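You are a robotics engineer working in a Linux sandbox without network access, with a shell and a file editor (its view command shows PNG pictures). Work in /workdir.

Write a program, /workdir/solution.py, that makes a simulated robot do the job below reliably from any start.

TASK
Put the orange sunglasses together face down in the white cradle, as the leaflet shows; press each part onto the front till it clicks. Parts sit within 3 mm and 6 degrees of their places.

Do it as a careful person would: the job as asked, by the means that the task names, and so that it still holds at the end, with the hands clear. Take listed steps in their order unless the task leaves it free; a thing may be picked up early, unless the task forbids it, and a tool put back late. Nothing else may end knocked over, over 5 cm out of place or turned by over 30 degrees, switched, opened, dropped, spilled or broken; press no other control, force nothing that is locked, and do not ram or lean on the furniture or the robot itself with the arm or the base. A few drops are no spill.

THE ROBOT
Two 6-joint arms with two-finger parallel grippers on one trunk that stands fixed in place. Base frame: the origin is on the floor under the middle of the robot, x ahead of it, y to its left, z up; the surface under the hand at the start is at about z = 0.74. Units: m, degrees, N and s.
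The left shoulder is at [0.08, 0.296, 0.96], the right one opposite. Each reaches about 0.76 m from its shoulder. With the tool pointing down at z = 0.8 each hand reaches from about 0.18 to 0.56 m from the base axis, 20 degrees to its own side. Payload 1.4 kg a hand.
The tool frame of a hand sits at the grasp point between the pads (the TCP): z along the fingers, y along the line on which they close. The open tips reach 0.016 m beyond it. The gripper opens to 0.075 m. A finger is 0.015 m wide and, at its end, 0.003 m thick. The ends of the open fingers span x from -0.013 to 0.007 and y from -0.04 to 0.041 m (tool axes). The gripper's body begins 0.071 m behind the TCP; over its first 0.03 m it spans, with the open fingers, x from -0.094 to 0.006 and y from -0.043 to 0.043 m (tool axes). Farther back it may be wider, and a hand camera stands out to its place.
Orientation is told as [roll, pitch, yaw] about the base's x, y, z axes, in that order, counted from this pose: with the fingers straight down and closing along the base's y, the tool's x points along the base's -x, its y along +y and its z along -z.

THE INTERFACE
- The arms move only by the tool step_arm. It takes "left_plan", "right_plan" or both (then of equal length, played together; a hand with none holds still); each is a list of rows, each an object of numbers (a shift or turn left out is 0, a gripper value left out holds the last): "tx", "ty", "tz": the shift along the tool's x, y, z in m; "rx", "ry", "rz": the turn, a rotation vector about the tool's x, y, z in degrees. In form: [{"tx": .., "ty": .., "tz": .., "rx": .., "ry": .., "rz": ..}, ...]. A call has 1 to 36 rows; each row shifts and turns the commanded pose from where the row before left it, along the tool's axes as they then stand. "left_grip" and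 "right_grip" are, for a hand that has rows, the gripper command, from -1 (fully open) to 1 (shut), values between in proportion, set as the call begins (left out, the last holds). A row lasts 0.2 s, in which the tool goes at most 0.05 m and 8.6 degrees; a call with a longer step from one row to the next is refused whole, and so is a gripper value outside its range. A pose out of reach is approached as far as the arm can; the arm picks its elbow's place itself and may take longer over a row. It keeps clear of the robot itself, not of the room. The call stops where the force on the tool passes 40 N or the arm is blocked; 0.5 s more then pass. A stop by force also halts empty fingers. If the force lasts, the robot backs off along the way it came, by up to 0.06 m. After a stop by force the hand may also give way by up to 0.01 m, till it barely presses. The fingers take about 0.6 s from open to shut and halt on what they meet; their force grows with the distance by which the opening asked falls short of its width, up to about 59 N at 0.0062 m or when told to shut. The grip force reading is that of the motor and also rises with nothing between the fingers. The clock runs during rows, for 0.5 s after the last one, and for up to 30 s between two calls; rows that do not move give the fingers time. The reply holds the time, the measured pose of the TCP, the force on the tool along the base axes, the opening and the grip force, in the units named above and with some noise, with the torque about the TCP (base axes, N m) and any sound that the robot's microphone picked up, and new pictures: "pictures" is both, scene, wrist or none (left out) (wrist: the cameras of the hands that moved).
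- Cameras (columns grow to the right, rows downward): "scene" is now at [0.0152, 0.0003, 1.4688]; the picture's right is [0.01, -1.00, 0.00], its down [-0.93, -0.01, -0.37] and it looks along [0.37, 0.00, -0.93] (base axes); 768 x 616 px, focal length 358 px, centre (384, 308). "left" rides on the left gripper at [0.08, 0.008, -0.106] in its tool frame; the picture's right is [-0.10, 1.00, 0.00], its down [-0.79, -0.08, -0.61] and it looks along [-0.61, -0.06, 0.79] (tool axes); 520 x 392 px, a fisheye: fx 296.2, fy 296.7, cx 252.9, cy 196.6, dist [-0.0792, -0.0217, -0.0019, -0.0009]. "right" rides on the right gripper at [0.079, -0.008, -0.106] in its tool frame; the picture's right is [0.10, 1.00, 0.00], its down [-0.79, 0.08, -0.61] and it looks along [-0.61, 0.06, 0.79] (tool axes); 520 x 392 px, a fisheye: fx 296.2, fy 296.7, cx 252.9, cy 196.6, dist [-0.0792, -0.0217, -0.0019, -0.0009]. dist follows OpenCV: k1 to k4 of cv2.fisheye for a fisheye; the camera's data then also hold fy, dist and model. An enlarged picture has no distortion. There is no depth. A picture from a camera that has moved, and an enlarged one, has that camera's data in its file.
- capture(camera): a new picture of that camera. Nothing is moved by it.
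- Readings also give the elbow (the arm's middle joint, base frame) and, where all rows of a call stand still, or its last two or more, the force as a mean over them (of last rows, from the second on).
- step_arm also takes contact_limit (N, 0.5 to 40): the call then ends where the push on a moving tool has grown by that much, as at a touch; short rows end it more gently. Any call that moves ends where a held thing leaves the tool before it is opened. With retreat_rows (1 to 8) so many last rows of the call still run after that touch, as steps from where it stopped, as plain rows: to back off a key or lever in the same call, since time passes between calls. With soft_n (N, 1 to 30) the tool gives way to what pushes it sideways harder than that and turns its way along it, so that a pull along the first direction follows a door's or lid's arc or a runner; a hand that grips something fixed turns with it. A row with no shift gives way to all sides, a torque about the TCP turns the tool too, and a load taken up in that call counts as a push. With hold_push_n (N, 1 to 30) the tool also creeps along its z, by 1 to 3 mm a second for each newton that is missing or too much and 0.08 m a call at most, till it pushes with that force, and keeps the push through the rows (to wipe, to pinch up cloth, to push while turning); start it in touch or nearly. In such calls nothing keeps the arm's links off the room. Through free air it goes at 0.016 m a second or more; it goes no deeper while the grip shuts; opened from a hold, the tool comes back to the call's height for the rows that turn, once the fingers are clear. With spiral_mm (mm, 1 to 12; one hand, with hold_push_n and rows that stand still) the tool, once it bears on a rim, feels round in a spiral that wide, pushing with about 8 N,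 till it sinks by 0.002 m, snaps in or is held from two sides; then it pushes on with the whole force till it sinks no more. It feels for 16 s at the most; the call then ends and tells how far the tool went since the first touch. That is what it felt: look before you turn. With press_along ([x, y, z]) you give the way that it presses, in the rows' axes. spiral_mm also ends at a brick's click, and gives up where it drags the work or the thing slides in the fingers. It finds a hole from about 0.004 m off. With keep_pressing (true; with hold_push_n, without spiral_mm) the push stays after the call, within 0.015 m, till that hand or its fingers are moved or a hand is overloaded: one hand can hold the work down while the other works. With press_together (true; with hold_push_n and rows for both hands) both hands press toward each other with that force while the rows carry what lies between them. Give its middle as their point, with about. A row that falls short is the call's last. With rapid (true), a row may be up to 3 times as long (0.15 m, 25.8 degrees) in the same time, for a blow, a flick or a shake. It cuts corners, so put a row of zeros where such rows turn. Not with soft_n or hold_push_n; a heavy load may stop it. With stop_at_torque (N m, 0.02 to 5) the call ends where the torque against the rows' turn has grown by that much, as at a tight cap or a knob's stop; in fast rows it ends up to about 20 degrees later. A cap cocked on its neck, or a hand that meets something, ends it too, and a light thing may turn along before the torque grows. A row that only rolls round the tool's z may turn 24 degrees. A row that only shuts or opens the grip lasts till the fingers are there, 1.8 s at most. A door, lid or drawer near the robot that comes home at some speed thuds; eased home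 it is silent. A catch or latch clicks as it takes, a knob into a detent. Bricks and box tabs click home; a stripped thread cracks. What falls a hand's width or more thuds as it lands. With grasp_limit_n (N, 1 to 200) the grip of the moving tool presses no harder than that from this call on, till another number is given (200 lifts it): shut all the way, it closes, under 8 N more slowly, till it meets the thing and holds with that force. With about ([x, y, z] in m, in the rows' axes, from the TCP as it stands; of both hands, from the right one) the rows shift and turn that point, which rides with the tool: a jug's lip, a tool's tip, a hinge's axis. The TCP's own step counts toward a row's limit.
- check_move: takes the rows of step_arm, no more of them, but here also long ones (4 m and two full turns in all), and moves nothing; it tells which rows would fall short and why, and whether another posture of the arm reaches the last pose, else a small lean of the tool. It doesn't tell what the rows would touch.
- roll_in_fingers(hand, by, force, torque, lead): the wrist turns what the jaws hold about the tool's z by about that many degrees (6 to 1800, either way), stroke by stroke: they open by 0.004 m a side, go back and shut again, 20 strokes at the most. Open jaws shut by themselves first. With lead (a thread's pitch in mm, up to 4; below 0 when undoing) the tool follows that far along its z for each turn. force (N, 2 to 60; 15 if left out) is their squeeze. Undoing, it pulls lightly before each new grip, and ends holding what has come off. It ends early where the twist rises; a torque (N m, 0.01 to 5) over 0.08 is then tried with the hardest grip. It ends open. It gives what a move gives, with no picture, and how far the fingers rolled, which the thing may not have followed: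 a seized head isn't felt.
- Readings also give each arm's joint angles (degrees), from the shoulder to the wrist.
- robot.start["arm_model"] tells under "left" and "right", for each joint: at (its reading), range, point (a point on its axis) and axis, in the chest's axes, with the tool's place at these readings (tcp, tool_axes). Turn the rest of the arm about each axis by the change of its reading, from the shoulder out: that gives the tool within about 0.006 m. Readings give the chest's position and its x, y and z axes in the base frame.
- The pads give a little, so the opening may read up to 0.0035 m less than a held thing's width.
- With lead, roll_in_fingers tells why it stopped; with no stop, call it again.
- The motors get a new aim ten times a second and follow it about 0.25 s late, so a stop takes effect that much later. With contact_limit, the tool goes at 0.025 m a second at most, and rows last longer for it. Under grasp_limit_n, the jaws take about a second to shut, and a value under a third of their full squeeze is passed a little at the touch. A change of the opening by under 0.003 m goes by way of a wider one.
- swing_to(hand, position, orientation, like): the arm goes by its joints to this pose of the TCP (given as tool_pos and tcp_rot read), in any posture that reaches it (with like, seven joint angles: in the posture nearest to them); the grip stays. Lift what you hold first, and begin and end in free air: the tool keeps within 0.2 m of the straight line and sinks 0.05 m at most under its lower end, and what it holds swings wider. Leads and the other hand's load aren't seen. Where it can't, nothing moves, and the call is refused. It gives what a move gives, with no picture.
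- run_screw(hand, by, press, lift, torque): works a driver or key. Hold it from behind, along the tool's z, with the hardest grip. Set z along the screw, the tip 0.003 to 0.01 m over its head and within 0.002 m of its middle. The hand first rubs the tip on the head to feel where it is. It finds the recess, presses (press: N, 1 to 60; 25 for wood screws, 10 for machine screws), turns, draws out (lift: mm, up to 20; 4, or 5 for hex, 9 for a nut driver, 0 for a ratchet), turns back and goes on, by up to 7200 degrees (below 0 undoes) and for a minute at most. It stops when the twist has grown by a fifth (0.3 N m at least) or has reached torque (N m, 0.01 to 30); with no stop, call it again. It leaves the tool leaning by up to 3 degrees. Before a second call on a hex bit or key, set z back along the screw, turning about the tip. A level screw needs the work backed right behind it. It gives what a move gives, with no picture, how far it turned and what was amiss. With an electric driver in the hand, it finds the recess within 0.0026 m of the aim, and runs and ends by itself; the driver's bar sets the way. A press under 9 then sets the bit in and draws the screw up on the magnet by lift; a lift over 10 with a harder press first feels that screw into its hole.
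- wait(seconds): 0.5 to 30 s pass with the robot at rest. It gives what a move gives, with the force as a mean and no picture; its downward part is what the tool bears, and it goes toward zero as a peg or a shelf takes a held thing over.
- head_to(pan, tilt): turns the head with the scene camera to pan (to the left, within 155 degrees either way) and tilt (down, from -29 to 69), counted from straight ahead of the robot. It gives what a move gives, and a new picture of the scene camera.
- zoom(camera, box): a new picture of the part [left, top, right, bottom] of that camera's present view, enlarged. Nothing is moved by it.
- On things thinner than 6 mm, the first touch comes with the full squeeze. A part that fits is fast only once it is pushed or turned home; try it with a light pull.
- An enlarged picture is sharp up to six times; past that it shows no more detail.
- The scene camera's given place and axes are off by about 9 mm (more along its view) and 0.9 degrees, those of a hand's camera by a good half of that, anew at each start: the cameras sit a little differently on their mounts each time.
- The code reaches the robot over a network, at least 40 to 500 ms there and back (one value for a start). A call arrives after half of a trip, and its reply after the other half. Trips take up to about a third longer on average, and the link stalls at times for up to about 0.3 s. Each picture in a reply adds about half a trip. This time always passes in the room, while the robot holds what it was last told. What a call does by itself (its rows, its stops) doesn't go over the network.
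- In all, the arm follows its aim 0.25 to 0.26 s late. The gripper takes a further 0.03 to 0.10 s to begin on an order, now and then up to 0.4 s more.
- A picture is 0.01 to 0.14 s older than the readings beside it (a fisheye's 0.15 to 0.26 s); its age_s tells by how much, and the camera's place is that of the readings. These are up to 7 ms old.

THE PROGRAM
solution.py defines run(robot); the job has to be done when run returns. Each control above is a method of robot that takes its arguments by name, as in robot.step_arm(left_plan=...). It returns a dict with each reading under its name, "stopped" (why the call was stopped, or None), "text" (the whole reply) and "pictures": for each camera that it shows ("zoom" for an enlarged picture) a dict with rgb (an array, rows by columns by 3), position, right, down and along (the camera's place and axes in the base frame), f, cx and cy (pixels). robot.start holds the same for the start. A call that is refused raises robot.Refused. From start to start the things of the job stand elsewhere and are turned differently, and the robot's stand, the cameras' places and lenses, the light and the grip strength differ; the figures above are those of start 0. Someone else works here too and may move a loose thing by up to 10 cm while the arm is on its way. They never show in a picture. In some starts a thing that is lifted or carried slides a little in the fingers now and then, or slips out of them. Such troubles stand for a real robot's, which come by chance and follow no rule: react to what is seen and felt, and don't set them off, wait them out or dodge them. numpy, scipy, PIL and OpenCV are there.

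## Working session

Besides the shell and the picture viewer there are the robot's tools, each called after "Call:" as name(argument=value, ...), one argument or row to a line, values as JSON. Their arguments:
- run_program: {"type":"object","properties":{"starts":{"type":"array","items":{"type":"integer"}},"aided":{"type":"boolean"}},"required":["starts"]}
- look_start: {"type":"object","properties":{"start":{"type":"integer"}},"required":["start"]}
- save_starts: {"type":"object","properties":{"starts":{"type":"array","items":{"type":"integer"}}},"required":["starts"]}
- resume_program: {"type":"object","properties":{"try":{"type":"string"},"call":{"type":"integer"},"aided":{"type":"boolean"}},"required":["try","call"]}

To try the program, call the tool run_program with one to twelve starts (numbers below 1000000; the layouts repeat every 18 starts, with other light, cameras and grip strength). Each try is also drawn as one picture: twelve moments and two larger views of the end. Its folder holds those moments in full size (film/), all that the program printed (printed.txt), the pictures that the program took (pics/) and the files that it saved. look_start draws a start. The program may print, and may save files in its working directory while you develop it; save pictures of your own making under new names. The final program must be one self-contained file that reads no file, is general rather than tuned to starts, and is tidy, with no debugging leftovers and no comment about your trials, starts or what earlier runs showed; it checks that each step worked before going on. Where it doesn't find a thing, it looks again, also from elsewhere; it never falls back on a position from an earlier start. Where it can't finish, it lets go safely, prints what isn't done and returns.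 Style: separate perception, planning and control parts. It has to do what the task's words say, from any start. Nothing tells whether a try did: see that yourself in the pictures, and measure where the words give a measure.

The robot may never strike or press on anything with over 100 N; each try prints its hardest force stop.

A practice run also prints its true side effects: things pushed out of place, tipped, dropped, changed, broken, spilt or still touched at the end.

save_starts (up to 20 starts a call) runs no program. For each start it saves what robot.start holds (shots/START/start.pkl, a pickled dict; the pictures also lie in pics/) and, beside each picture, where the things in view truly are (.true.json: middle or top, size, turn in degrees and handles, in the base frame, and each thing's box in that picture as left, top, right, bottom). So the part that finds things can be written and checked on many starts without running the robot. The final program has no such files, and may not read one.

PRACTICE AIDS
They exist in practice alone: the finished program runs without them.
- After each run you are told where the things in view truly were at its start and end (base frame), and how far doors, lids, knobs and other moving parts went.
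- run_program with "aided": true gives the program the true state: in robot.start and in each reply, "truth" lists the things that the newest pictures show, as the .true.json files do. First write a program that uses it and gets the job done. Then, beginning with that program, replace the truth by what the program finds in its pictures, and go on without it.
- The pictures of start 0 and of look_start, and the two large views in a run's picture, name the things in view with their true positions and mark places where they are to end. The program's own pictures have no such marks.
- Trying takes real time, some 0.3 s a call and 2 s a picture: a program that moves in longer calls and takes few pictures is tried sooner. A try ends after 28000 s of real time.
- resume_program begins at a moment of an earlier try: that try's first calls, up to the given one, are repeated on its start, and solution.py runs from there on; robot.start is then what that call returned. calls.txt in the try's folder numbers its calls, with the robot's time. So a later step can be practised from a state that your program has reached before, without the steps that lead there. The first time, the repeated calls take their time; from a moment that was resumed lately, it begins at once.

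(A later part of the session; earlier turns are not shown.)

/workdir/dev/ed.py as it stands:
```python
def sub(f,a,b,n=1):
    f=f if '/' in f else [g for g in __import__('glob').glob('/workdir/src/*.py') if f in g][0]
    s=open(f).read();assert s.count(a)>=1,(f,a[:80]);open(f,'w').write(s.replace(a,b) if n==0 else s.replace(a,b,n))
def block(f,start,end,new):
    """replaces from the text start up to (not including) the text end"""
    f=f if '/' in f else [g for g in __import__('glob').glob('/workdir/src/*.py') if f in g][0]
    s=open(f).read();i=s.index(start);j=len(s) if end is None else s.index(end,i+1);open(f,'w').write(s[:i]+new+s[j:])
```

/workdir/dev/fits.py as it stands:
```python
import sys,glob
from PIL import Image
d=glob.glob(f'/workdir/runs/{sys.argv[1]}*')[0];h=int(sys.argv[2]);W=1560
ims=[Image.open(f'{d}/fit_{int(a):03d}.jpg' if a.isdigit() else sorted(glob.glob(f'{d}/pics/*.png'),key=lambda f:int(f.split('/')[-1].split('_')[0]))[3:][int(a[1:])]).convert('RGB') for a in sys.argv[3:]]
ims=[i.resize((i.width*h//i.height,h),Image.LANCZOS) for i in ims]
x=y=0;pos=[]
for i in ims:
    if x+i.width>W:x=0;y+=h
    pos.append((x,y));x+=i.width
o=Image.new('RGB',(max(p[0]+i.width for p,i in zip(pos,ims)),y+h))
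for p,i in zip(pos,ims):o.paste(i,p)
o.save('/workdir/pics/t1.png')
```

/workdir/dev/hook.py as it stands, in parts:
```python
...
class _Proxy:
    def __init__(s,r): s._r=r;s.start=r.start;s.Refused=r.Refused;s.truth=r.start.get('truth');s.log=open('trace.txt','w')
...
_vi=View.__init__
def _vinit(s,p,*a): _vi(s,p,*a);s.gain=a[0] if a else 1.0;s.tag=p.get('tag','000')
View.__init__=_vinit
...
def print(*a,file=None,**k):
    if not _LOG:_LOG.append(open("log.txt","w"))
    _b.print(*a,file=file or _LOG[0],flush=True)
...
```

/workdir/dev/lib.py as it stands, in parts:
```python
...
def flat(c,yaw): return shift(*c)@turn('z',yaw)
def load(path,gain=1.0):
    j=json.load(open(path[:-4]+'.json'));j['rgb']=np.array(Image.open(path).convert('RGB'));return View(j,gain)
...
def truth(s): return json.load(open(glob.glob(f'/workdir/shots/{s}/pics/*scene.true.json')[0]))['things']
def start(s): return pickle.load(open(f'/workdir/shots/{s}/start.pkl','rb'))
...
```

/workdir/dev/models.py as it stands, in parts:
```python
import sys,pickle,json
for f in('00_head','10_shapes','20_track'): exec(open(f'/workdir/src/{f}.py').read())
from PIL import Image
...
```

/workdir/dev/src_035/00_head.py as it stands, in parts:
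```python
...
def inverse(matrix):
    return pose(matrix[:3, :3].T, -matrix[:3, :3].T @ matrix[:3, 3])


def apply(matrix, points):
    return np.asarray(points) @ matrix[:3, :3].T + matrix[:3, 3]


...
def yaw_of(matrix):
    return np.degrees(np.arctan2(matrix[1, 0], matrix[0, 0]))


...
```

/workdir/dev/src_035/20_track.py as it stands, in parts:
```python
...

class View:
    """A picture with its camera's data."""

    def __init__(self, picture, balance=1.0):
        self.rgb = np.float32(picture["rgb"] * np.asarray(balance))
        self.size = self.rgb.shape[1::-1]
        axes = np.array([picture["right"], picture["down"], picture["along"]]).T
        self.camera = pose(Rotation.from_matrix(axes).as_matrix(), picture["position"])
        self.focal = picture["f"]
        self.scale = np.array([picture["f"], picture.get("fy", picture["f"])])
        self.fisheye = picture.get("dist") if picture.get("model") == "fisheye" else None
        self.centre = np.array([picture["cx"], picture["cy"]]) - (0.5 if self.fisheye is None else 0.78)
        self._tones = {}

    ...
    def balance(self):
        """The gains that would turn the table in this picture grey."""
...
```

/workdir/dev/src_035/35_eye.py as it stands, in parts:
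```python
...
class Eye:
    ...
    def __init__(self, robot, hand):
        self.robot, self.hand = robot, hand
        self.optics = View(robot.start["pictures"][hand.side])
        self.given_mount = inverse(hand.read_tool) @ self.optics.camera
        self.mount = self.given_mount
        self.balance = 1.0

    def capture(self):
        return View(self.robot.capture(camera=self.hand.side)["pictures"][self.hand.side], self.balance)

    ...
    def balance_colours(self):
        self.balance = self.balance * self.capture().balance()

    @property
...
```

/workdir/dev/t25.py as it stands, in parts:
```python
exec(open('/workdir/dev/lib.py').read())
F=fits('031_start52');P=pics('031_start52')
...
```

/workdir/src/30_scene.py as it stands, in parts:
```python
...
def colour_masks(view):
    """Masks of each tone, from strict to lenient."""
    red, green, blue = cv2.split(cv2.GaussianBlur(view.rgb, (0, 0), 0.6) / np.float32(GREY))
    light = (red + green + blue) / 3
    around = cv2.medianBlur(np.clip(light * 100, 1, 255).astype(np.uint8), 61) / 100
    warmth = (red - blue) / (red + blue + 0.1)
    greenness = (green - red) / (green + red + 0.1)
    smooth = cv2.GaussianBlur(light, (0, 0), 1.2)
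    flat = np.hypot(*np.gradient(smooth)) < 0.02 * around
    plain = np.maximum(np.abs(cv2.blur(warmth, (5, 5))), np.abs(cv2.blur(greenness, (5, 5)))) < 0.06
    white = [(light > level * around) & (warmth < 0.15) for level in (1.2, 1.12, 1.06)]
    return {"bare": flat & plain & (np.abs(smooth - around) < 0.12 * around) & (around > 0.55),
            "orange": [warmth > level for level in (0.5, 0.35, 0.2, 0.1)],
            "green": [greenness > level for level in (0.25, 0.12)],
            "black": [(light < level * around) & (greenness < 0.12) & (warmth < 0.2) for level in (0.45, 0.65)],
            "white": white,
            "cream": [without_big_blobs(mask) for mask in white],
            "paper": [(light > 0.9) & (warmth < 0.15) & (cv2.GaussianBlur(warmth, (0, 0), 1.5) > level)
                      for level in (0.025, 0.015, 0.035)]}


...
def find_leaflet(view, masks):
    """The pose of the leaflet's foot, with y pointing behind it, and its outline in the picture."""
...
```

View /workdir/pics/t1.png

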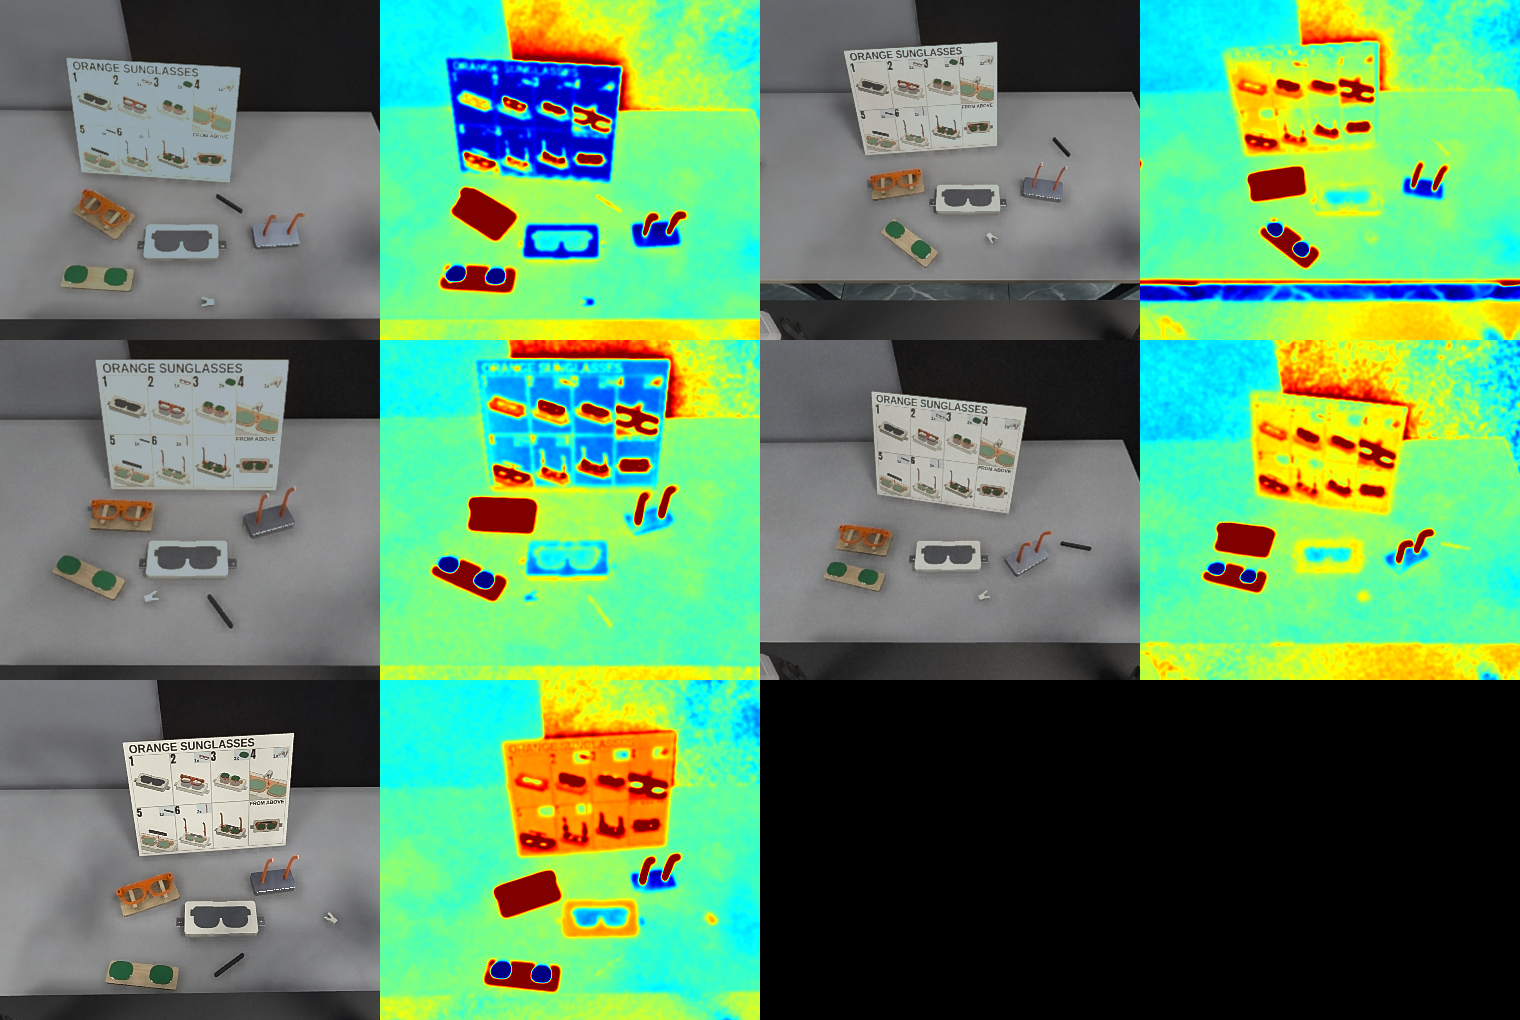

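```bash
cd /workdir; cat > /tmp/e8.py <<'EOF'
exec(open('/workdir/dev/ed.py').read())
sub('20_track','''class View:
''','''def balanced(rgb, gains):
    """A picture times gains. What was too bright for the camera has lost its colour, and is taken for cream."""
    glare = np.clip((rgb[..., 1:2] - 222.0) / 24, 0, 1)
    rgb = rgb * np.asarray(gains)
    return np.float32(rgb + glare * np.maximum(rgb[..., 2:] * [1.12, 1.08, 1] - rgb, 0))


class View:
''')
sub('20_track','''        self.rgb = np.float32(picture["rgb"] * np.asarray(balance))
''','''        self.rgb = np.float32(picture["rgb"]) if balance is None else balanced(picture["rgb"], balance)
''')
sub('20_track','def __init__(self, picture, balance=1.0):','def __init__(self, picture, balance=None):')
sub('30_scene','''                      for level in (0.025, 0.015, 0.035)]}''','''                      for level in (0.025, 0.015, 0.035)] + [(light > level) & (warmth < 0.15) for level in (1.3, 1.15)]}''')
sub('35_eye','        self.balance = 1.0\n','        self.balance = None\n')
sub('35_eye','''        self.balance = self.balance * self.capture().balance()
''','''        self.balance = self.capture().balance()
''')
sub('/workdir/dev/lib.py','def load(path,gain=1.0):','def load(path,gain=None):')
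sub('/workdir/dev/hook.py','s.gain=a[0] if a else 1.0','s.gain=a[0] if a else None')
EOF
python3 /tmp/e8.py; grep -n "balance" src/*.py | cut -c1-150; cat > /tmp/leaf.py <<'EOF'
exec(open('/workdir/dev/lib.py').read())
bad=0;n=0;seen=set()
for d in sorted(glob.glob('runs/0[23][0-9]_start*'))[::-1]:
    s=d.split('start')[1]
    if s in seen or not os.path.exists(d+'/pics/004_scene.png'): continue
    seen.add(s);p=d+'/pics/004_scene.png'
    v=load(p,load(p).balance());m=colour_masks(v);out=[]
    for mk in m['paper']:
        lf,h=find_leaflet(v,{'paper':[mk]});out.append('-' if lf is None else f"({lf[0,3]*1e3:.0f},{lf[1,3]*1e3:.0f},{yaw_of(lf):.0f})")
    print(s,*out)
for s in sorted(map(int,os.listdir('shots'))):
    pic=start(s)['pictures']['scene'];v=View(pic,View(pic).balance());m=colour_masks(v)
    lf,h=find_leaflet(v,m);T=[t for t in truth(s) if t['name']=='leaflet']
    print(s,'-' if lf is None else np.round(apply(inverse(lf),T[0]['centre'])[:2]*1e3).astype(int) if T else '?',end='; ')
EOF
python3 /tmp/leaf.py; echo; sed -n '/right temple/,$p' runs/036_start83/log.txt | head -120 | cut -c1-210
```

```text
src/20_track.py:6:GREY = 130.0  # pictures are balanced so that the table has this level in each colour
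src/20_track.py:25:def balanced(rgb, gains):
src/20_track.py:35:    def __init__(self, picture, balance=None):
src/20_track.py:36:        self.rgb = np.float32(picture["rgb"]) if balance is None else balanced(picture["rgb"], balance)
src/20_track.py:93:    def balance(self):
src/30_scene.py:114:        self.view = self.balance = self.masks = self.leaflet = self.leaflet_outline = None
src/30_scene.py:118:        self.balance = View(picture).balance()
src/30_scene.py:119:        self.view = View(picture, self.balance)
src/30_scene.py:166:        return View(self.robot.zoom(camera="scene", box=box)["pictures"]["zoom"], self.balance)
src/35_eye.py:70:        self.balance = None
src/35_eye.py:73:        return View(self.robot.capture(camera=self.hand.side)["pictures"][self.hand.side], self.balance)
src/35_eye.py:80:        return View(self.robot.zoom(camera=self.hand.side, box=box)["pictures"]["zoom"], self.balance)
src/35_eye.py:82:    def balance_colours(self):
src/35_eye.py:83:        self.balance = self.capture().balance()
src/60_job.py:98:            hand.eye.balance_colours()
87 (634,29,-91) (634,28,-91) (639,31,-92) (684,35,-100) (663,34,-98)
86 (600,141,-82) (597,138,-81) (600,138,-81) (636,151,-88) (616,144,-86)
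85 (665,107,-87) (657,109,-87) (667,109,-87) (704,114,-97) -
84 (556,138,-94) (556,139,-94) (557,140,-95) - (584,150,-102)
83 (610,72,-97) (607,70,-97) (614,68,-96) (651,81,-107) (645,80,-105)
76 (616,130,-83) (611,130,-83) (620,131,-83) (657,142,-91) -
73 (576,-23,-86) (570,-24,-85) (579,-23,-85) (610,-18,-94) (605,-16,-94)
70 (625,36,-105) (622,39,-106) (625,38,-106) - (666,43,-114)
63 (527,62,-94) (511,54,-89) - - -
62 (554,72,-85) (554,73,-86) (758,117,-95) (592,83,-95) (573,77,-90)
60 (619,96,-103) (619,99,-103) - - -
59 (613,68,-100) (605,67,-100) - - (643,78,-109)
56 (654,39,-85) (651,38,-85) (659,40,-85) (701,48,-95) (689,49,-94)
55 (573,-44,-87) (566,-44,-87) (575,-45,-86) (602,-40,-95) (591,-39,-93)
52 (614,40,-104) (613,44,-104) (618,41,-104) (665,48,-113) -
43 (712,110,-89) (707,109,-89) (716,112,-89) - -
37 (571,-34,-85) (565,-35,-85) - (607,-30,-95) (603,-28,-95)
36 (682,-39,-91) (679,-41,-91) (688,-37,-92) - -
35 (548,42,-101) (550,42,-100) (552,40,-101) (591,51,-111) (584,49,-110)
34 (616,46,-107) (611,49,-107) (620,46,-107) (668,44,-114) (652,51,-115)
32 (579,135,-80) (575,135,-80) (582,139,-81) (612,147,-89) (610,149,-89)
31 (654,122,-86) (651,123,-86) (658,122,-85) (696,142,-97) (689,134,-95)
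33 (613,48,-90) (610,48,-90) (614,48,-90) (648,53,-97) (630,52,-94)
30 (566,131,-94) (563,132,-93) (569,132,-94) (601,150,-103) (564,133,-94)
29 (636,81,-96) - - (678,95,-105) (671,95,-106)
58 (632,136,-81) (628,136,-82) (635,137,-81) (666,150,-91) (650,143,-87)
45 (500,49,-90) (496,47,-90) (501,47,-89) (555,60,-102) (529,53,-97)
0 ?; 1 [-500  358]; 2 -; 3 ?; 4 -; 5 ?; 6 [-12  69]; 7 ?; 8 -; 9 -; 10 ?; 11 ?; 12 -; 13 ?; 14 ?; 15 ?; 16 [-368  -37]; 17 -; 1000 ?; 1001 [ -5 109]; 1002 -; 1003 -; 1004 -; 1005 ?; 1006 [-274   -3]; 1007 [-16 118]; 1008 [-386  297]; 1009 -; 1010 -; 1011 ?; 1012 -; 1013 ?; 1014 ?; 1015 ?; 1016 -; 1017 [-321 -182]; 1018 ?; 1019 ?; 1020 -; 1021 -; 1022 ?; 1023 ?; 1024 ?; 1025 [-15 107]; 1026 -; 1027 [357 366]; 1028 ?; 1029 [17 76]; 1030 -; 1031 -; 1032 ?; 1033 ?; 1034 -; 1035 -; 1036 ?; 1037 ?; 1038 -; 1039 [346  70]; 1040 [-32  85]; 1041 -; 1042 [  0 -88]; 1043 -; 1044 ?; 1045 -; 1046 ?; 1047 ?; 1048 [ -8 104]; 1049 ?; 1050 ?; 1051 ?; 1052 -; 1053 -; 1054 ?; 1055 ?; 1056 -; 1057 -; 1058 ?; 1059 [-2 88]; 
[421 f369 p178] == right temple right lean 20 heading 0 cost 14 False
[423 f371 p179] locate 0.94 278 (476.3,-137.2,760.3 yaw -106.6 tilt 0.5)
[423 f371 p179] seen [  4.4   4.5 -88.4   0.2   0.1  -0.2]
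[426 f373 p180] locate 0.86 253 (474.7,-137.2,761.4 yaw -106.2 tilt 0.6)
[426 f373 p180] seen [ -1.3   1.1 -82.1  -0.1   0.    0.3]
[428 f375 p181] locate 0.98 267 (475.7,-139.3,761.1 yaw -106.4 tilt 0.4)
[428 f375 p181] seen [ 0.   2.1 -0.7 -0.1 -0.1 -0.1]
[431 f376 p182] load 0.93 0.9 0.004 [ 0.1  0.  -0.5 -0.   0.6  0.1] [ 0.1  0.3 -0.7  0.2  0.6  0.1]
[433 f377 p183] load 0.94 0.1 0.004 [ 0.   0.   0.1 -0.  -0.1  0.1] [ 0.2  0.3 -0.6  0.2  0.5  0.3]
[436 f385 p185] look [ 5.3  0.4 19.1  0.7 -0.5 -0.5] 0.99 [-0.2  0.7 -3.8 -1.4  0.8  0.6] 0.99 0.99 [-0.  -1.1 -0.8] 10.7 TOUCH
[438 f389 p186] look [-1.   0.6 19.3  0.  -0.1 -0.1] 0.99 [-0.7  0.6 -1.8 -0.9  0.8  0.7] 0.99 0.99 [ 0.  -1.1 -0.8] 9.0 TOUCH
[440 f393 p187] look [-1.4 -0.6 19.   0.2  0.1  0.1] 0.99 [ 0.1  1.3 -1.1 -0.7  0.5  0.4] 0.99 0.99 [ 0.  -1.1 -0.8] 9.9 TOUCH
[442 f397 p188] look [ 0.4  0.1 19.2 -0.1  0.1 -0.2] 0.99 [ 0.1  1.  -0.7 -0.4  0.5  0.4] 0.99 0.99 [ 0.1 -1.1 -0.7] 11.0 TOUCH
[444 f401 p189] look [ 0.2 -0.8 19.1  0.  -0.  -0.1] 0.99 [-0.   0.7  0.3 -0.3  0.4  0.3] 0.99 0.98 [ 0.  -1.1 -0.8] 8.6 TOUCH
[446 f405 p190] look [-0.   1.1 19.1  0.1 -0.2 -0.1] 0.99 [ 0.1  0.5 -0.  -0.2  0.3  0.3] 0.99 0.99 [ 0.  -1.1 -0.7] 7.7 TOUCH
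[448 f409 p191] look [ 0.3  0.3 19.2 -0.   0.3 -0.1] 0.99 [ 0.1  0.  -0.3 -0.2  0.2  0.2] 0.99 0.99 [ 0.  -1.1 -0.7] 7.8 TOUCH
[450 f413 p192] look [ 0.1  0.3 19.2  0.3 -0.1 -0.1] 0.99 [-0.6 -0.7 -0.4 -0.2  0.3  0.4] 0.99 0.99 [ 0.  -1.1 -0.7] 10.2 TOUCH
[451 f413 p192] land 11.7 [-3.1, -2.7, 19.5]
[452 f414 p193] load 0.87 0.0 0.004 [ 0.   0.   0.  -0.  -0.   0.1] [ 0.2  0.3 -0.6  0.2  0.5  0.4]
[453 f418 p194] look [-0.2  1.1 19.1  0.7  0.3  0.5] 0.99 [ 1.2  0.2 -2.4 -0.3  0.1  0.1] 0.99 0.99 [ 0.  -1.1 -0.8] 19.5 TOUCH
[453 f418 p194] gauged -10.1
[455 f419 p195] load 0.81 0.4 0.004 [-0.1  0.   0.2 -0.   0.4  0.1] [ -0.5   7.9 -10.4   5.5   0.9   0.5]
[457 f423 p196] look [-0.7 -0.6 12.4 -0.3 -0.  -0.2] 0.93 [-0.4 -0.4  2.  -0.2  0.4  0.4] 0.97 0.95 [ 0.2 -0.6 -0.6] 1.0 
[459 f427 p197] look [ 0.8 -1.4  9.8 -0.6 -0.3 -0. ] 0.96 [0.5 0.7 1.7 0.3 0.2 0. ] 0.97 0.95 [-0.  -0.5 -0.6] 0.5 
[461 f431 p198] look [-0.8 -0.  11.7  0.1  0.1 -0.3] 0.95 [0.9 0.4 0.9 0.1 0.1 0.1] 0.96 0.92 [ 0.1 -0.4 -0.5] 1.1 
[463 f435 p199] look [-0.7 -0.1 12.3 -0.1  0.2 -0.2] 0.96 [ 0.8  0.3  0.2  0.2  0.  -0. ] 0.97 0.94 [-0.  -0.5 -0.5] 0.9 
[464 f435 p199] down 3.1 [4.2, 3.8, 7.1] clicks 0 elbow 53.0
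[465 f439 p200] look [-0.7 -0.2  6.8  0.1  0.3 -0. ] 0.96 [ 0.8 -0.4 -1.   0.1  0.1  0.1] 0.97 0.95 [-0.1 -0.5 -0.7] 7.1 TOUCH
[467 f440 p201] load 0.97 0.1 0.004 [ 0.2  0.  -0.2 -0.  -0.2  0.1] [ -0.3   8.  -10.8   5.5   0.8   0.6]
[469 f444 p202] look [ 4.9 -6.6  7.7 -0.5 -1.  -0.2] 0.96 [-0.5 -0.1  0.7 -0.   0.1  0.2] 0.98 0.94 [-0.4 -0.4 -0.3] 2.9 
[471 f448 p203] look [-1.9  2.6 16.7  0.4  0.6 -0.2] 0.95 [ 0.4  0.2 -0.6 -0.   0.1  0.1] 0.95 0.95 [-0.4 -0.3 -0.3] 0.5 
[473 f452 p204] look [ 0.5  0.6  9.4 -0.2 -0.1 -0.1] 0.95 [-0.1 -0.3  0.3  0.1  0.1  0.1] 0.97 0.93 [-0.4 -0.3 -0.2] 0.5 
[475 f456 p205] look [ 3.  -2.2  7.9 -0.5 -0.4  0.3] 0.95 [-0.4 -0.2  0.3  0.1  0.2  0.1] 0.97 0.94 [-0.4 -0.3 -0.3] 1.5 
[477 f460 p206] look [-3.3  2.3 14.3  0.4  0.5  0.1] 0.91 [ 0.7  0.3 -0.1 -0.  -0.  -0. ] 0.95 0.85 [-0.4 -0.2 -0.2] 1.2 
[479 f464 p207] look [ 1.  -0.4  8.6 -0.1 -0.3 -0.2] 0.96 [ 0.4  0.4  0.4  0.1  0.1 -0. ] 0.96 0.95 [-0.4 -0.2 -0.1] -0.8 
[481 f468 p208] look [ 1.3 -0.1  9.8 -0.2 -0.2 -0.1] 0.94 [-0.1 -0.   0.3  0.1  0.1 -0. ] 0.95 0.95 [-0.4 -0.3 -0.2] 0.1 
[483 f472 p209] look [ 0.3 -1.9 12.1 -0.3  0.1  0. ] 0.95 [ 0.  -0.3 -0.2  0.1  0.1  0.1] 0.96 0.94 [-0.4 -0.2 -0.2] 0.8 
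[484 f472 p209] down 4.1 [4.2, 4.0, 5.3] clicks 0 elbow 53.6
[485 f476 p210] look [ 1.3 -3.1  7.4 -0.1  0.1  0.3] 0.97 [ 0.3 -0.1 -0.9 -0.1  0.  -0.1] 0.99 0.94 [-0.4 -0.3 -0.3] 5.3 TOUCH
[487 f477 p211] load 0.97 0.1 0.004 [-0.1  0.   0.1 -0.   0.   0.1] [ -0.4   7.9 -10.6   5.5   0.8   0.7]
[489 f481 p212] look [ 2.8 -4.8 10.4 -0.6 -0.5 -0.4] 0.96 [ 0.4  0.3 -0.3 -0.   0.   0.1] 0.98 0.95 [-0.4 -0.2 -0.1] -0.2 
[491 f485 p213] look [ 0.2  1.4 12.6  0.2 -0.1  0. ] 0.93 [-0.3 -0.1 -0.  -0.   0.1  0.1] 0.93 0.94 [-0.4 -0.3 -0.1] 1.1 
[493 f489 p214] look [ 0.6  1.1 13.  -0.1  0.  -0.1] 0.93 [-0.3  0.  -0.5  0.   0.  -0. ] 0.92 0.94 [-0.4 -0.2 -0.1] -0.5 
[495 f493 p215] look [ 0.6 -0.6 10.5 -0.   0.   0.1] 0.95 [-0.3 -0.3  0.2  0.1  0.1  0.1] 0.97 0.93 [-0.4 -0.3 -0.1] 0.7 
[497 f497 p216] look [ 2.   0.1  9.1 -0.2  0.1  0. ] 0.95 [-0.7 -0.7  0.1  0.   0.   0.1] 0.95 0.94 [-0.4 -0.3 -0.1] 1.6 
[499 f501 p217] look [-0.9  0.8 12.2  0.1 -0.3 -0.1] 0.91 [ 0.5  0.7 -0.1  0.1 -0.  -0. ] 0.95 0.85 [-0.4 -0.3 -0.1] 1.0 
[501 f505 p218] look [ 0.5  0.1 10.6 -0.1 -0.1 -0.2] 0.96 [-0.6 -0.4  0.3 -0.   0.   0.1] 0.97 0.94 [-0.4 -0.3 -0.1] 1.0 
[502 f505 p218] down 4.0 [4.5, 4.2, 5.8] clicks 0 elbow 51.9
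[503 f509 p219] look [ 1.2 -0.1  7.3  0.   0.  -0.1] 0.95 [ 0.2 -0.2 -0.6 -0.1 -0.  -0. ] 0.95 0.94 [-0.4 -0.2 -0.1] 5.8 TOUCH
[505 f510 p220] load 0.97 0.0 0.004 [-0.   0.   0.  -0.   0.   0.1] [ -0.4   8.  -10.6   5.5   0.8   0.8]
[507 f514 p221] look [-0.7  0.3 13.   0.  -0.3  0.1] 0.92 [ 0.1 -0.2 -0.1  0.1  0.1  0.1] 0.96 0.85 [-0.4 -0.2 -0. ] 1.2 
[509 f518 p222] look [ 1.5 -2.1  7.9 -0.5 -0.4 -0. ] 0.97 [ 0.1  0.8  0.8  0.   0.2 -0. ] 0.98 0.95 [-0.4 -0.3 -0. ] -0.5 
[511 f522 p223] look [-2.6  3.1 18.9  0.6  0.9 -0.1] 0.94 [ 0.4  0.1 -1.2 -0.1 -0.1  0. ] 0.94 0.94 [-0.4 -0.2 -0. ] 2.5 
[513 f526 p224] look [ 0.3 -2.  10.5 -0.2 -0.4  0.1] 0.97 [ 0.4  0.6  0.1  0.1  0.  -0.1] 0.99 0.93 [-0.4 -0.3 -0. ] 1.6 
[515 f530 p225] look [ 0.3  1.4 12.   0.   0.1 -0. ] 0.96 [ 0.3  0.1 -0.3 -0.1  0.  -0.1] 0.97 0.94 [-0.4 -0.3 -0. ] 0.6 
[517 f534 p226] look [ 4.1 -2.9  8.1 -0.5 -0.6  0. ] 0.96 [-0.8 -0.1  0.5  0.1  0.1  0.2] 0.97 0.95 [-0.4 -0.3 -0.1] 0.9 
[519 f538 p227] look [-2.5  2.3 14.9  0.6  0.5  0.2] 0.94 [ 0.5  0.1 -0.5 -0.  -0.1 -0. ] 0.93 0.95 [-0.4 -0.2  0. ] -0.5 
[521 f542 p228] look [ 1.2 -1.8  9.2 -0.2 -0.3 -0.1] 0.94 [-0.1  0.1  0.5  0.   0.1 -0.1] 0.95 0.95 [-0.4 -0.3 -0. ] 0.5 
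[522 f542 p228] down 3.9 [-1.7, -1.7, 4.8] clicks 0 elbow 51.8
[523 f546 p229] look [ 0.9 -2.8  7.7 -0.2 -0.3 -0.1] 0.96 [-0.4 -0.9 -1.1 -0.1 -0.   0.2] 0.98 0.93 [-0.5 -0.3 -0. ] 4.8 TOUCH
[525 f547 p230] load 0.97 0.0 0.004 [ 0.   0.   0.1 -0.  -0.   0.1] [ -0.4   8.  -10.6   5.5   0.8   0.9]
[527 f551 p231] look [ 3.2 -4.4 12.7 -0.7 -0.5 -0.1] 0.99 [-0.3  0.8  0.3  0.   0.2 -0. ] 0.98 0.99 [-0.4 -0.6  0. ] 1.4 
[529 f555 p232] look [-0.5  2.3 16.5  0.5  0.1 -0.1] 0.96 [ 0.1  0.3 -0.5 -0.2  0.  -0. ] 0.95 0.98 [-0.4 -0.6  0. ] 1.4 
[530 f555 p232] land 3.4 [1.2, 1.6, 10.7]
[531 f556 p233] load 0.82 0.1 0.004 [-0.1  0.   0.1 -0.   0.1  0.1] [ -0.5   8.1 -10.5   5.5   0.9   1. ]
[532 f560 p234] look [-0.1  2.3  9.3  0.6  0.2  0.2] 0.96 [-0.1 -0.  -0.7 -0.2  0.   0. ] 0.95 0.98 [-0.3 -0.6  0. ] 10.7 TOUCH
[532 f560 p234] gauged -0.3
[534 f561 p235] load 0.84 0.0 0.004 [ 0.   0.  -0.  -0.   0.   0.1] [ -0.5   8.4 -10.9   5.7   0.9   1.1]
[536 f565 p236] look [ 4.1 -2.5 10.6 -0.6 -0.3 -0.1] 0.92 [ 0.   0.1  1.6 -0.2  0.1  0.1] 0.93 0.95 [-0.4 -0.3  0. ] 0.4 
[538 f569 p237] look [-2.7  0.5 17.3  0.2  0.5  0.1] 0.88 [ 0.8 -0.1 -0.5 -0.1 -0.1  0. ] 0.9 0.86 [-0.3 -0.2  0.1] 1.7 
[540 f573 p238] look [ 2.5 -1.7  7.4 -0.4 -0.6  0.1] 0.95 [ 0.1  0.1  0.9  0.1 -0.   0. ] 0.96 0.94 [-0.5 -0.2  0. ] 3.0 
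[542 f577 p239] look [-0.8  3.6 11.3  0.3  0.3 -0.3] 0.92 [-0.8 -0.5 -0.1  0.1  0.   0.1] 0.97 0.85 [-0.5 -0.2  0.1] 1.3 
[544 f581 p240] look [ 0.7 -0.6 12.6 -0.1 -0.3 -0.1] 0.92 [-0.4 -0.5  0.3  0.1 -0.   0. ] 0.97 0.85 [-0.4 -0.2  0.1] 0.8 
[546 f585 p241] look [-0.2 -2.2  9.3 -0.3 -0.1  0.2] 0.92 [ 0.4  0.3  0.5  0.1 -0.  -0.1] 0.97 0.85 [-0.4 -0.2  0.1] 0.7 
[548 f589 p242] look [ 0.3  1.2 13.   0.2  0.3 -0. ] 0.95 [ 0.3  0.4 -0.1  0.  -0.  -0.1] 0.96 0.94 [-0.4 -0.2  0.1] -0.6 
[550 f593 p243] look [-1.6  0.7 13.7  0.1  0.2  0.2] 0.92 [ 0.6  0.1 -0.6  0.  -0.1 -0.1] 0.96 0.85 [-0.4 -0.1  0.1] 0.1 
[551 f593 p243] down 3.4 [3.9, 4.2, 7.4] clicks 0 elbow 50.7
[552 f597 p244] look [-1.4  0.1  6.6  0.2  0.1  0.3] 0.92 [-0.3 -0.7 -0.7  0.   0.   0.1] 0.96 0.87 [-0.5 -0.2  0.2] 7.4 TOUCH
[554 f598 p245] load 0.98 0.1 0.004 [ 0.1  0.  -0.1 -0.  -0.1  0.1] [ -0.4   8.4 -11.    5.7   0.7   1.2]
[556 f602 p246] look [ 5.3 -6.3  8.4 -1.4 -1.5 -0.3] 0.96 [-0.   0.6  0.1  0.4  0.5  0.3] 0.96 0.95 [-0.  -0.3  0.2] -1.1 
[558 f606 p247] look [-3.8  3.  15.7  0.7  1.  -0. ] 0.95 [ 0.7  0.3 -0.6  0.1 -0.  -0. ] 0.95 0.94 [ 0.  -0.3  0.3] 0.7 
[560 f610 p248] look [ 0.1  0.3 12.7  0.3  0.1 -0.1] 0.97 [-0.  -0.4 -0.4  0.1  0.   0. ] 0.98 0.94 [ 0.1 -0.3  0.2] 2.5 
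[561 f610 p248] down 3.4 [2.3, 2.9, 11.8] clicks 0 elbow 54.0
[562 f614 p249] look [ 2.4 -1.1  6.9  0.4  0.1  0.4] 0.95 [ 0.5  0.  -1.1 -0.  -0.1 -0.1] 0.94 0.95 [-0.  -0.3  0.2] 11.8 TOUCH
[564 f615 p250] load 0.96 0.1 0.004 [-0.   0.  -0.  -0.   0.   0.1] [ -0.4   8.3 -10.9   5.7   0.8   1.3]
[566 f619 p251] look [ 4.3 -3.7  9.6 -0.5 -0.8 -0.3] 0.96 [-0.5  0.3  1.2  0.   0.2  0.1] 0.96 0.92 [-0.1 -0.3  0.4] -0.3 
[568 f623 p252] look [ 0.3  0.4 10.6 -0.1  0.1  0.1] 0.92 [-0.1  0.3  0.6  0.1  0.1 -0. ] 0.98 0.85 [-0.  -0.3  0.4] 1.9 
[569 f623 p252] down 3.1 [3.1, 3.8, 7.5] clicks 0 elbow 51.9
[570 f627 p253] look [-0.6  0.1  6.3  0.   0.5  0.3] 0.95 [ 0.4  0.3 -0.8 -0.  -0.2 -0.1] 0.95 0.95 [-0.1 -0.2  0.5] 7.5 TOUCH
[571 f627 p253] press 3.0 [-1.3, -0.6, 1.3] 0
[572 f627 p253] press 3.1 [2.2, 3.1, 8.1] 0
[573 f627 p253] press 6.2 [1.8, 2.5, 10.9] 0
[574 f627 p253] press 9.4 [3.2, 2.0, 13.8] 0
[576 f628 p254] load 0.72 14.2 0.004 [ -0.1   0.  -22.7  -0.    0.1   0.1] [ -0.8  10.6 -33.5   5.6   0.9   1.4]
[578 f635 p255] look [-4.  22.6 13.3 -0.7 -0.8 -2.1] 0.65 [-1.7 -1.6  2.1  0.5  0.  -0.1] 0.63 0.56 [  9.4 -23.8   2.5] 0.2 
[580 f642 p256] note unseen
[582 f643 p257] load 0.96 15.9 0.004 [-0.1  0.  22.8 -0.   0.   0.1] [ -0.6   8.3 -10.9   5.6   0.9   1.5]
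[583 f650 p258] note unseen
[584 f650 p258] TROUBLE the temple doesn't go in
[589 f650 p258] land 2.4 [2.9, 1.0, 6.4]
[595 f655 p260] found ['(483.0,-145.4,759.4 yaw -45.3 tilt 8.2)']
[595 f655 p260] == right temple right lean 20 heading 0 cost 38 False
[597 f657 p261] locate 0.03 10 (483.4,-153.4,759.8 yaw -45.2 tilt 8.1)
[598 f659 p262] locate 0.02 7 (481.8,-154.5,760.5 yaw -45.3 tilt 8.1)
[598 f659 p262] TROUBLE the temple is not where it was
[604 f664 p264] found ['(488.3,-143.6,759.4 yaw -46.4 tilt 9.3)']
[604 f664 p264] == right temple right lean 20 heading 0 cost 64 False
[606 f666 p265] locate 0.03 9 (482.4,-153.9,761.0 yaw -46.4 tilt 9.3)
[607 f668 p266] locate 0.03 10 (481.8,-153.3,761.5 yaw -46.4 tilt 9.3)
[607 f668 p266] TROUBLE the temple is not where it was
[613 f673 p268] found ['(488.4,-143.7,759.4 yaw -44.9 tilt 9.3)']
[613 f673 p268] == right temple right lean 20 heading 0 cost 88 False
[615 f675 p269] locate 0.03 9 (481.9,-154.1,761.1 yaw -44.9 tilt 9.3)
[616 f677 p270] locate 0.03 8 (482.5,-153.6,761.5 yaw -44.9 tilt 9.3)
[616 f677 p270] TROUBLE the temple is not where it was
[622 f682 p272] found ['(488.4,-145.6,760.0 yaw -5.0 tilt 0.0)']
[622 f682 p272] == right temple right lean 20 heading 0 cost 113 False
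[624 f684 p273] locate 0.04 11 (481.4,-151.1,759.9 yaw -5.0 tilt 0.0)
[624 f684 p273] TROUBLE the temple is not where it was
[630 f689 p275] found ['(487.9,-145.5,760.0 yaw -5.1 tilt 0.0)']
```

View /workdir/runs/036_start83/film.png

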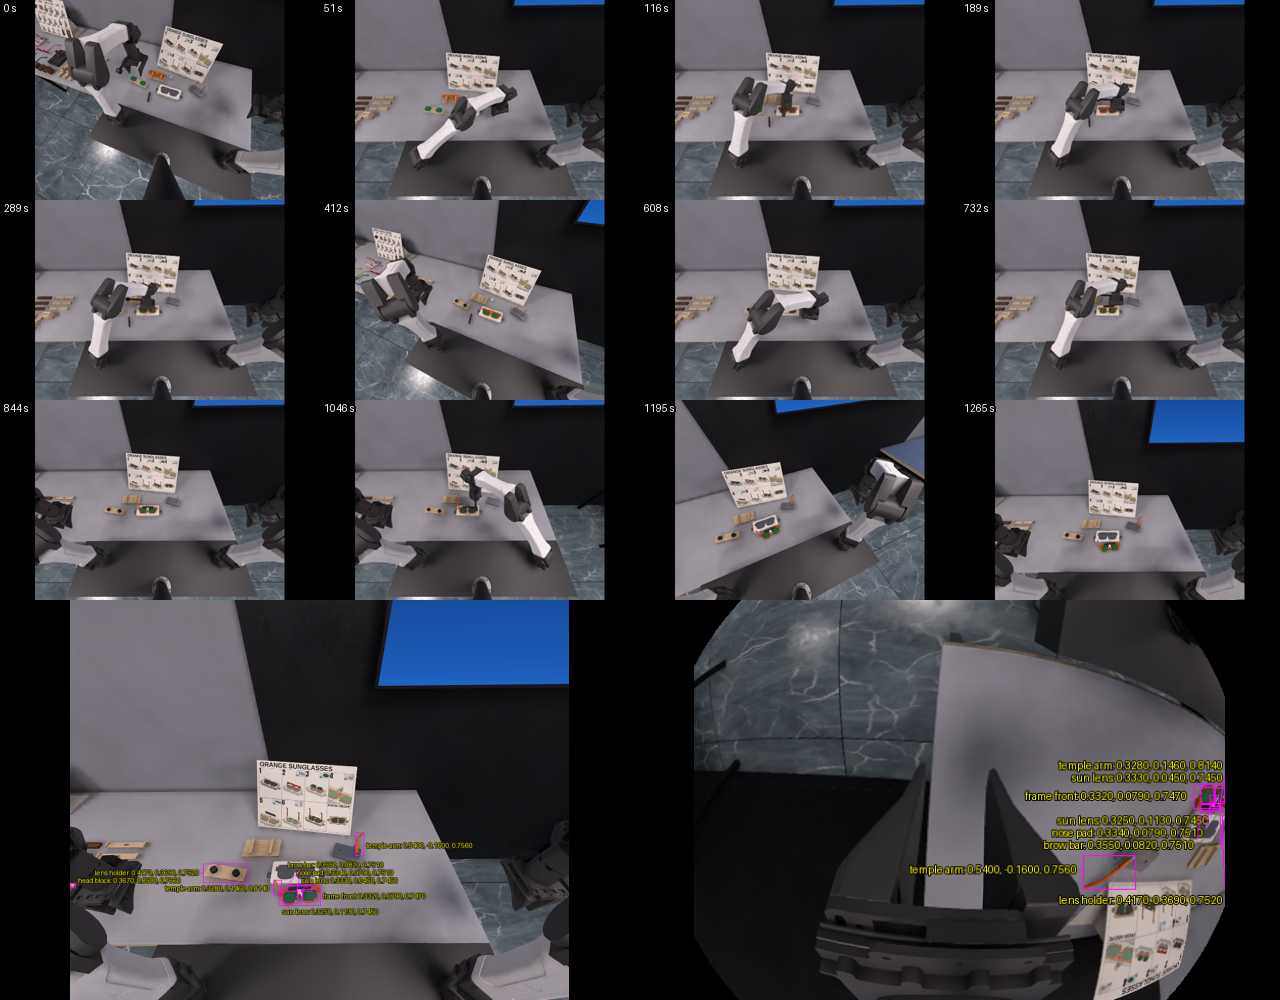

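```bash
cd /workdir; python3 dev/fits.py 036_start83 380 371 375 376 377 p185 p194 414 419 p200 p253 628 p255; grep -n "^4[23][0-9] " runs/036_start83/trace.txt | cut -c1-260
```

```text
243:422 step_arm right {'right_plan': 29, 'right_grip': 0.18} t 851.4 [0.4419, -0.1124, 0.9299] [-0.3, -0.7, 1.2] 0.031 0.1 None []
244:424 step_arm right {'right_plan': 12} t 854.8 [0.4487, -0.1183, 0.9295] [-0.6, 0.2, 0.7] 0.031 0.1 None []
245:425 step_arm right {'right_plan': 12} t 857.8 [0.4465, -0.1183, 0.927] [0.8, 0.9, 1.7] 0.031 0.0 None []
246:427 step_arm right {'right_plan': 18} t 862.4 [0.4738, -0.1253, 0.8496] [-1.0, -0.4, 3.5] 0.031 0.0 None []
247:429 step_arm right {'right_plan': 8, 'grasp_limit_n': 55, 'right_grip': 1.0} t 865.2 [0.4738, -0.1261, 0.8491] [-4.6, -1.3, 2.2] 0.004 55.4 None []
248:430 step_arm right {'right_plan': 6} t 867.1 [0.4742, -0.1257, 0.8727] [-0.9, 0.3, -2.4] 0.004 55.4 None []
249:432 step_arm right {'right_plan': 10} t 870.3 [0.4096, 0.0372, 0.8966] [-3.9, -3.5, -1.5] 0.004 55.5 None []
250:435 step_arm right {'right_plan': 12} t 874.1 [0.3826, 0.0229, 0.8647] [1.1, 1.8, 10.7] 0.004 54.6 None []
251:437 step_arm right {'right_plan': 10} t 877.4 [0.3834, 0.0287, 0.865] [-0.1, 1.4, 9.0] 0.004 55.3 None []
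252:439 step_arm right {'right_plan': 11} t 880.9 [0.3824, 0.0286, 0.8649] [-0.4, 0.1, 9.9] 0.004 55.2 None []
```

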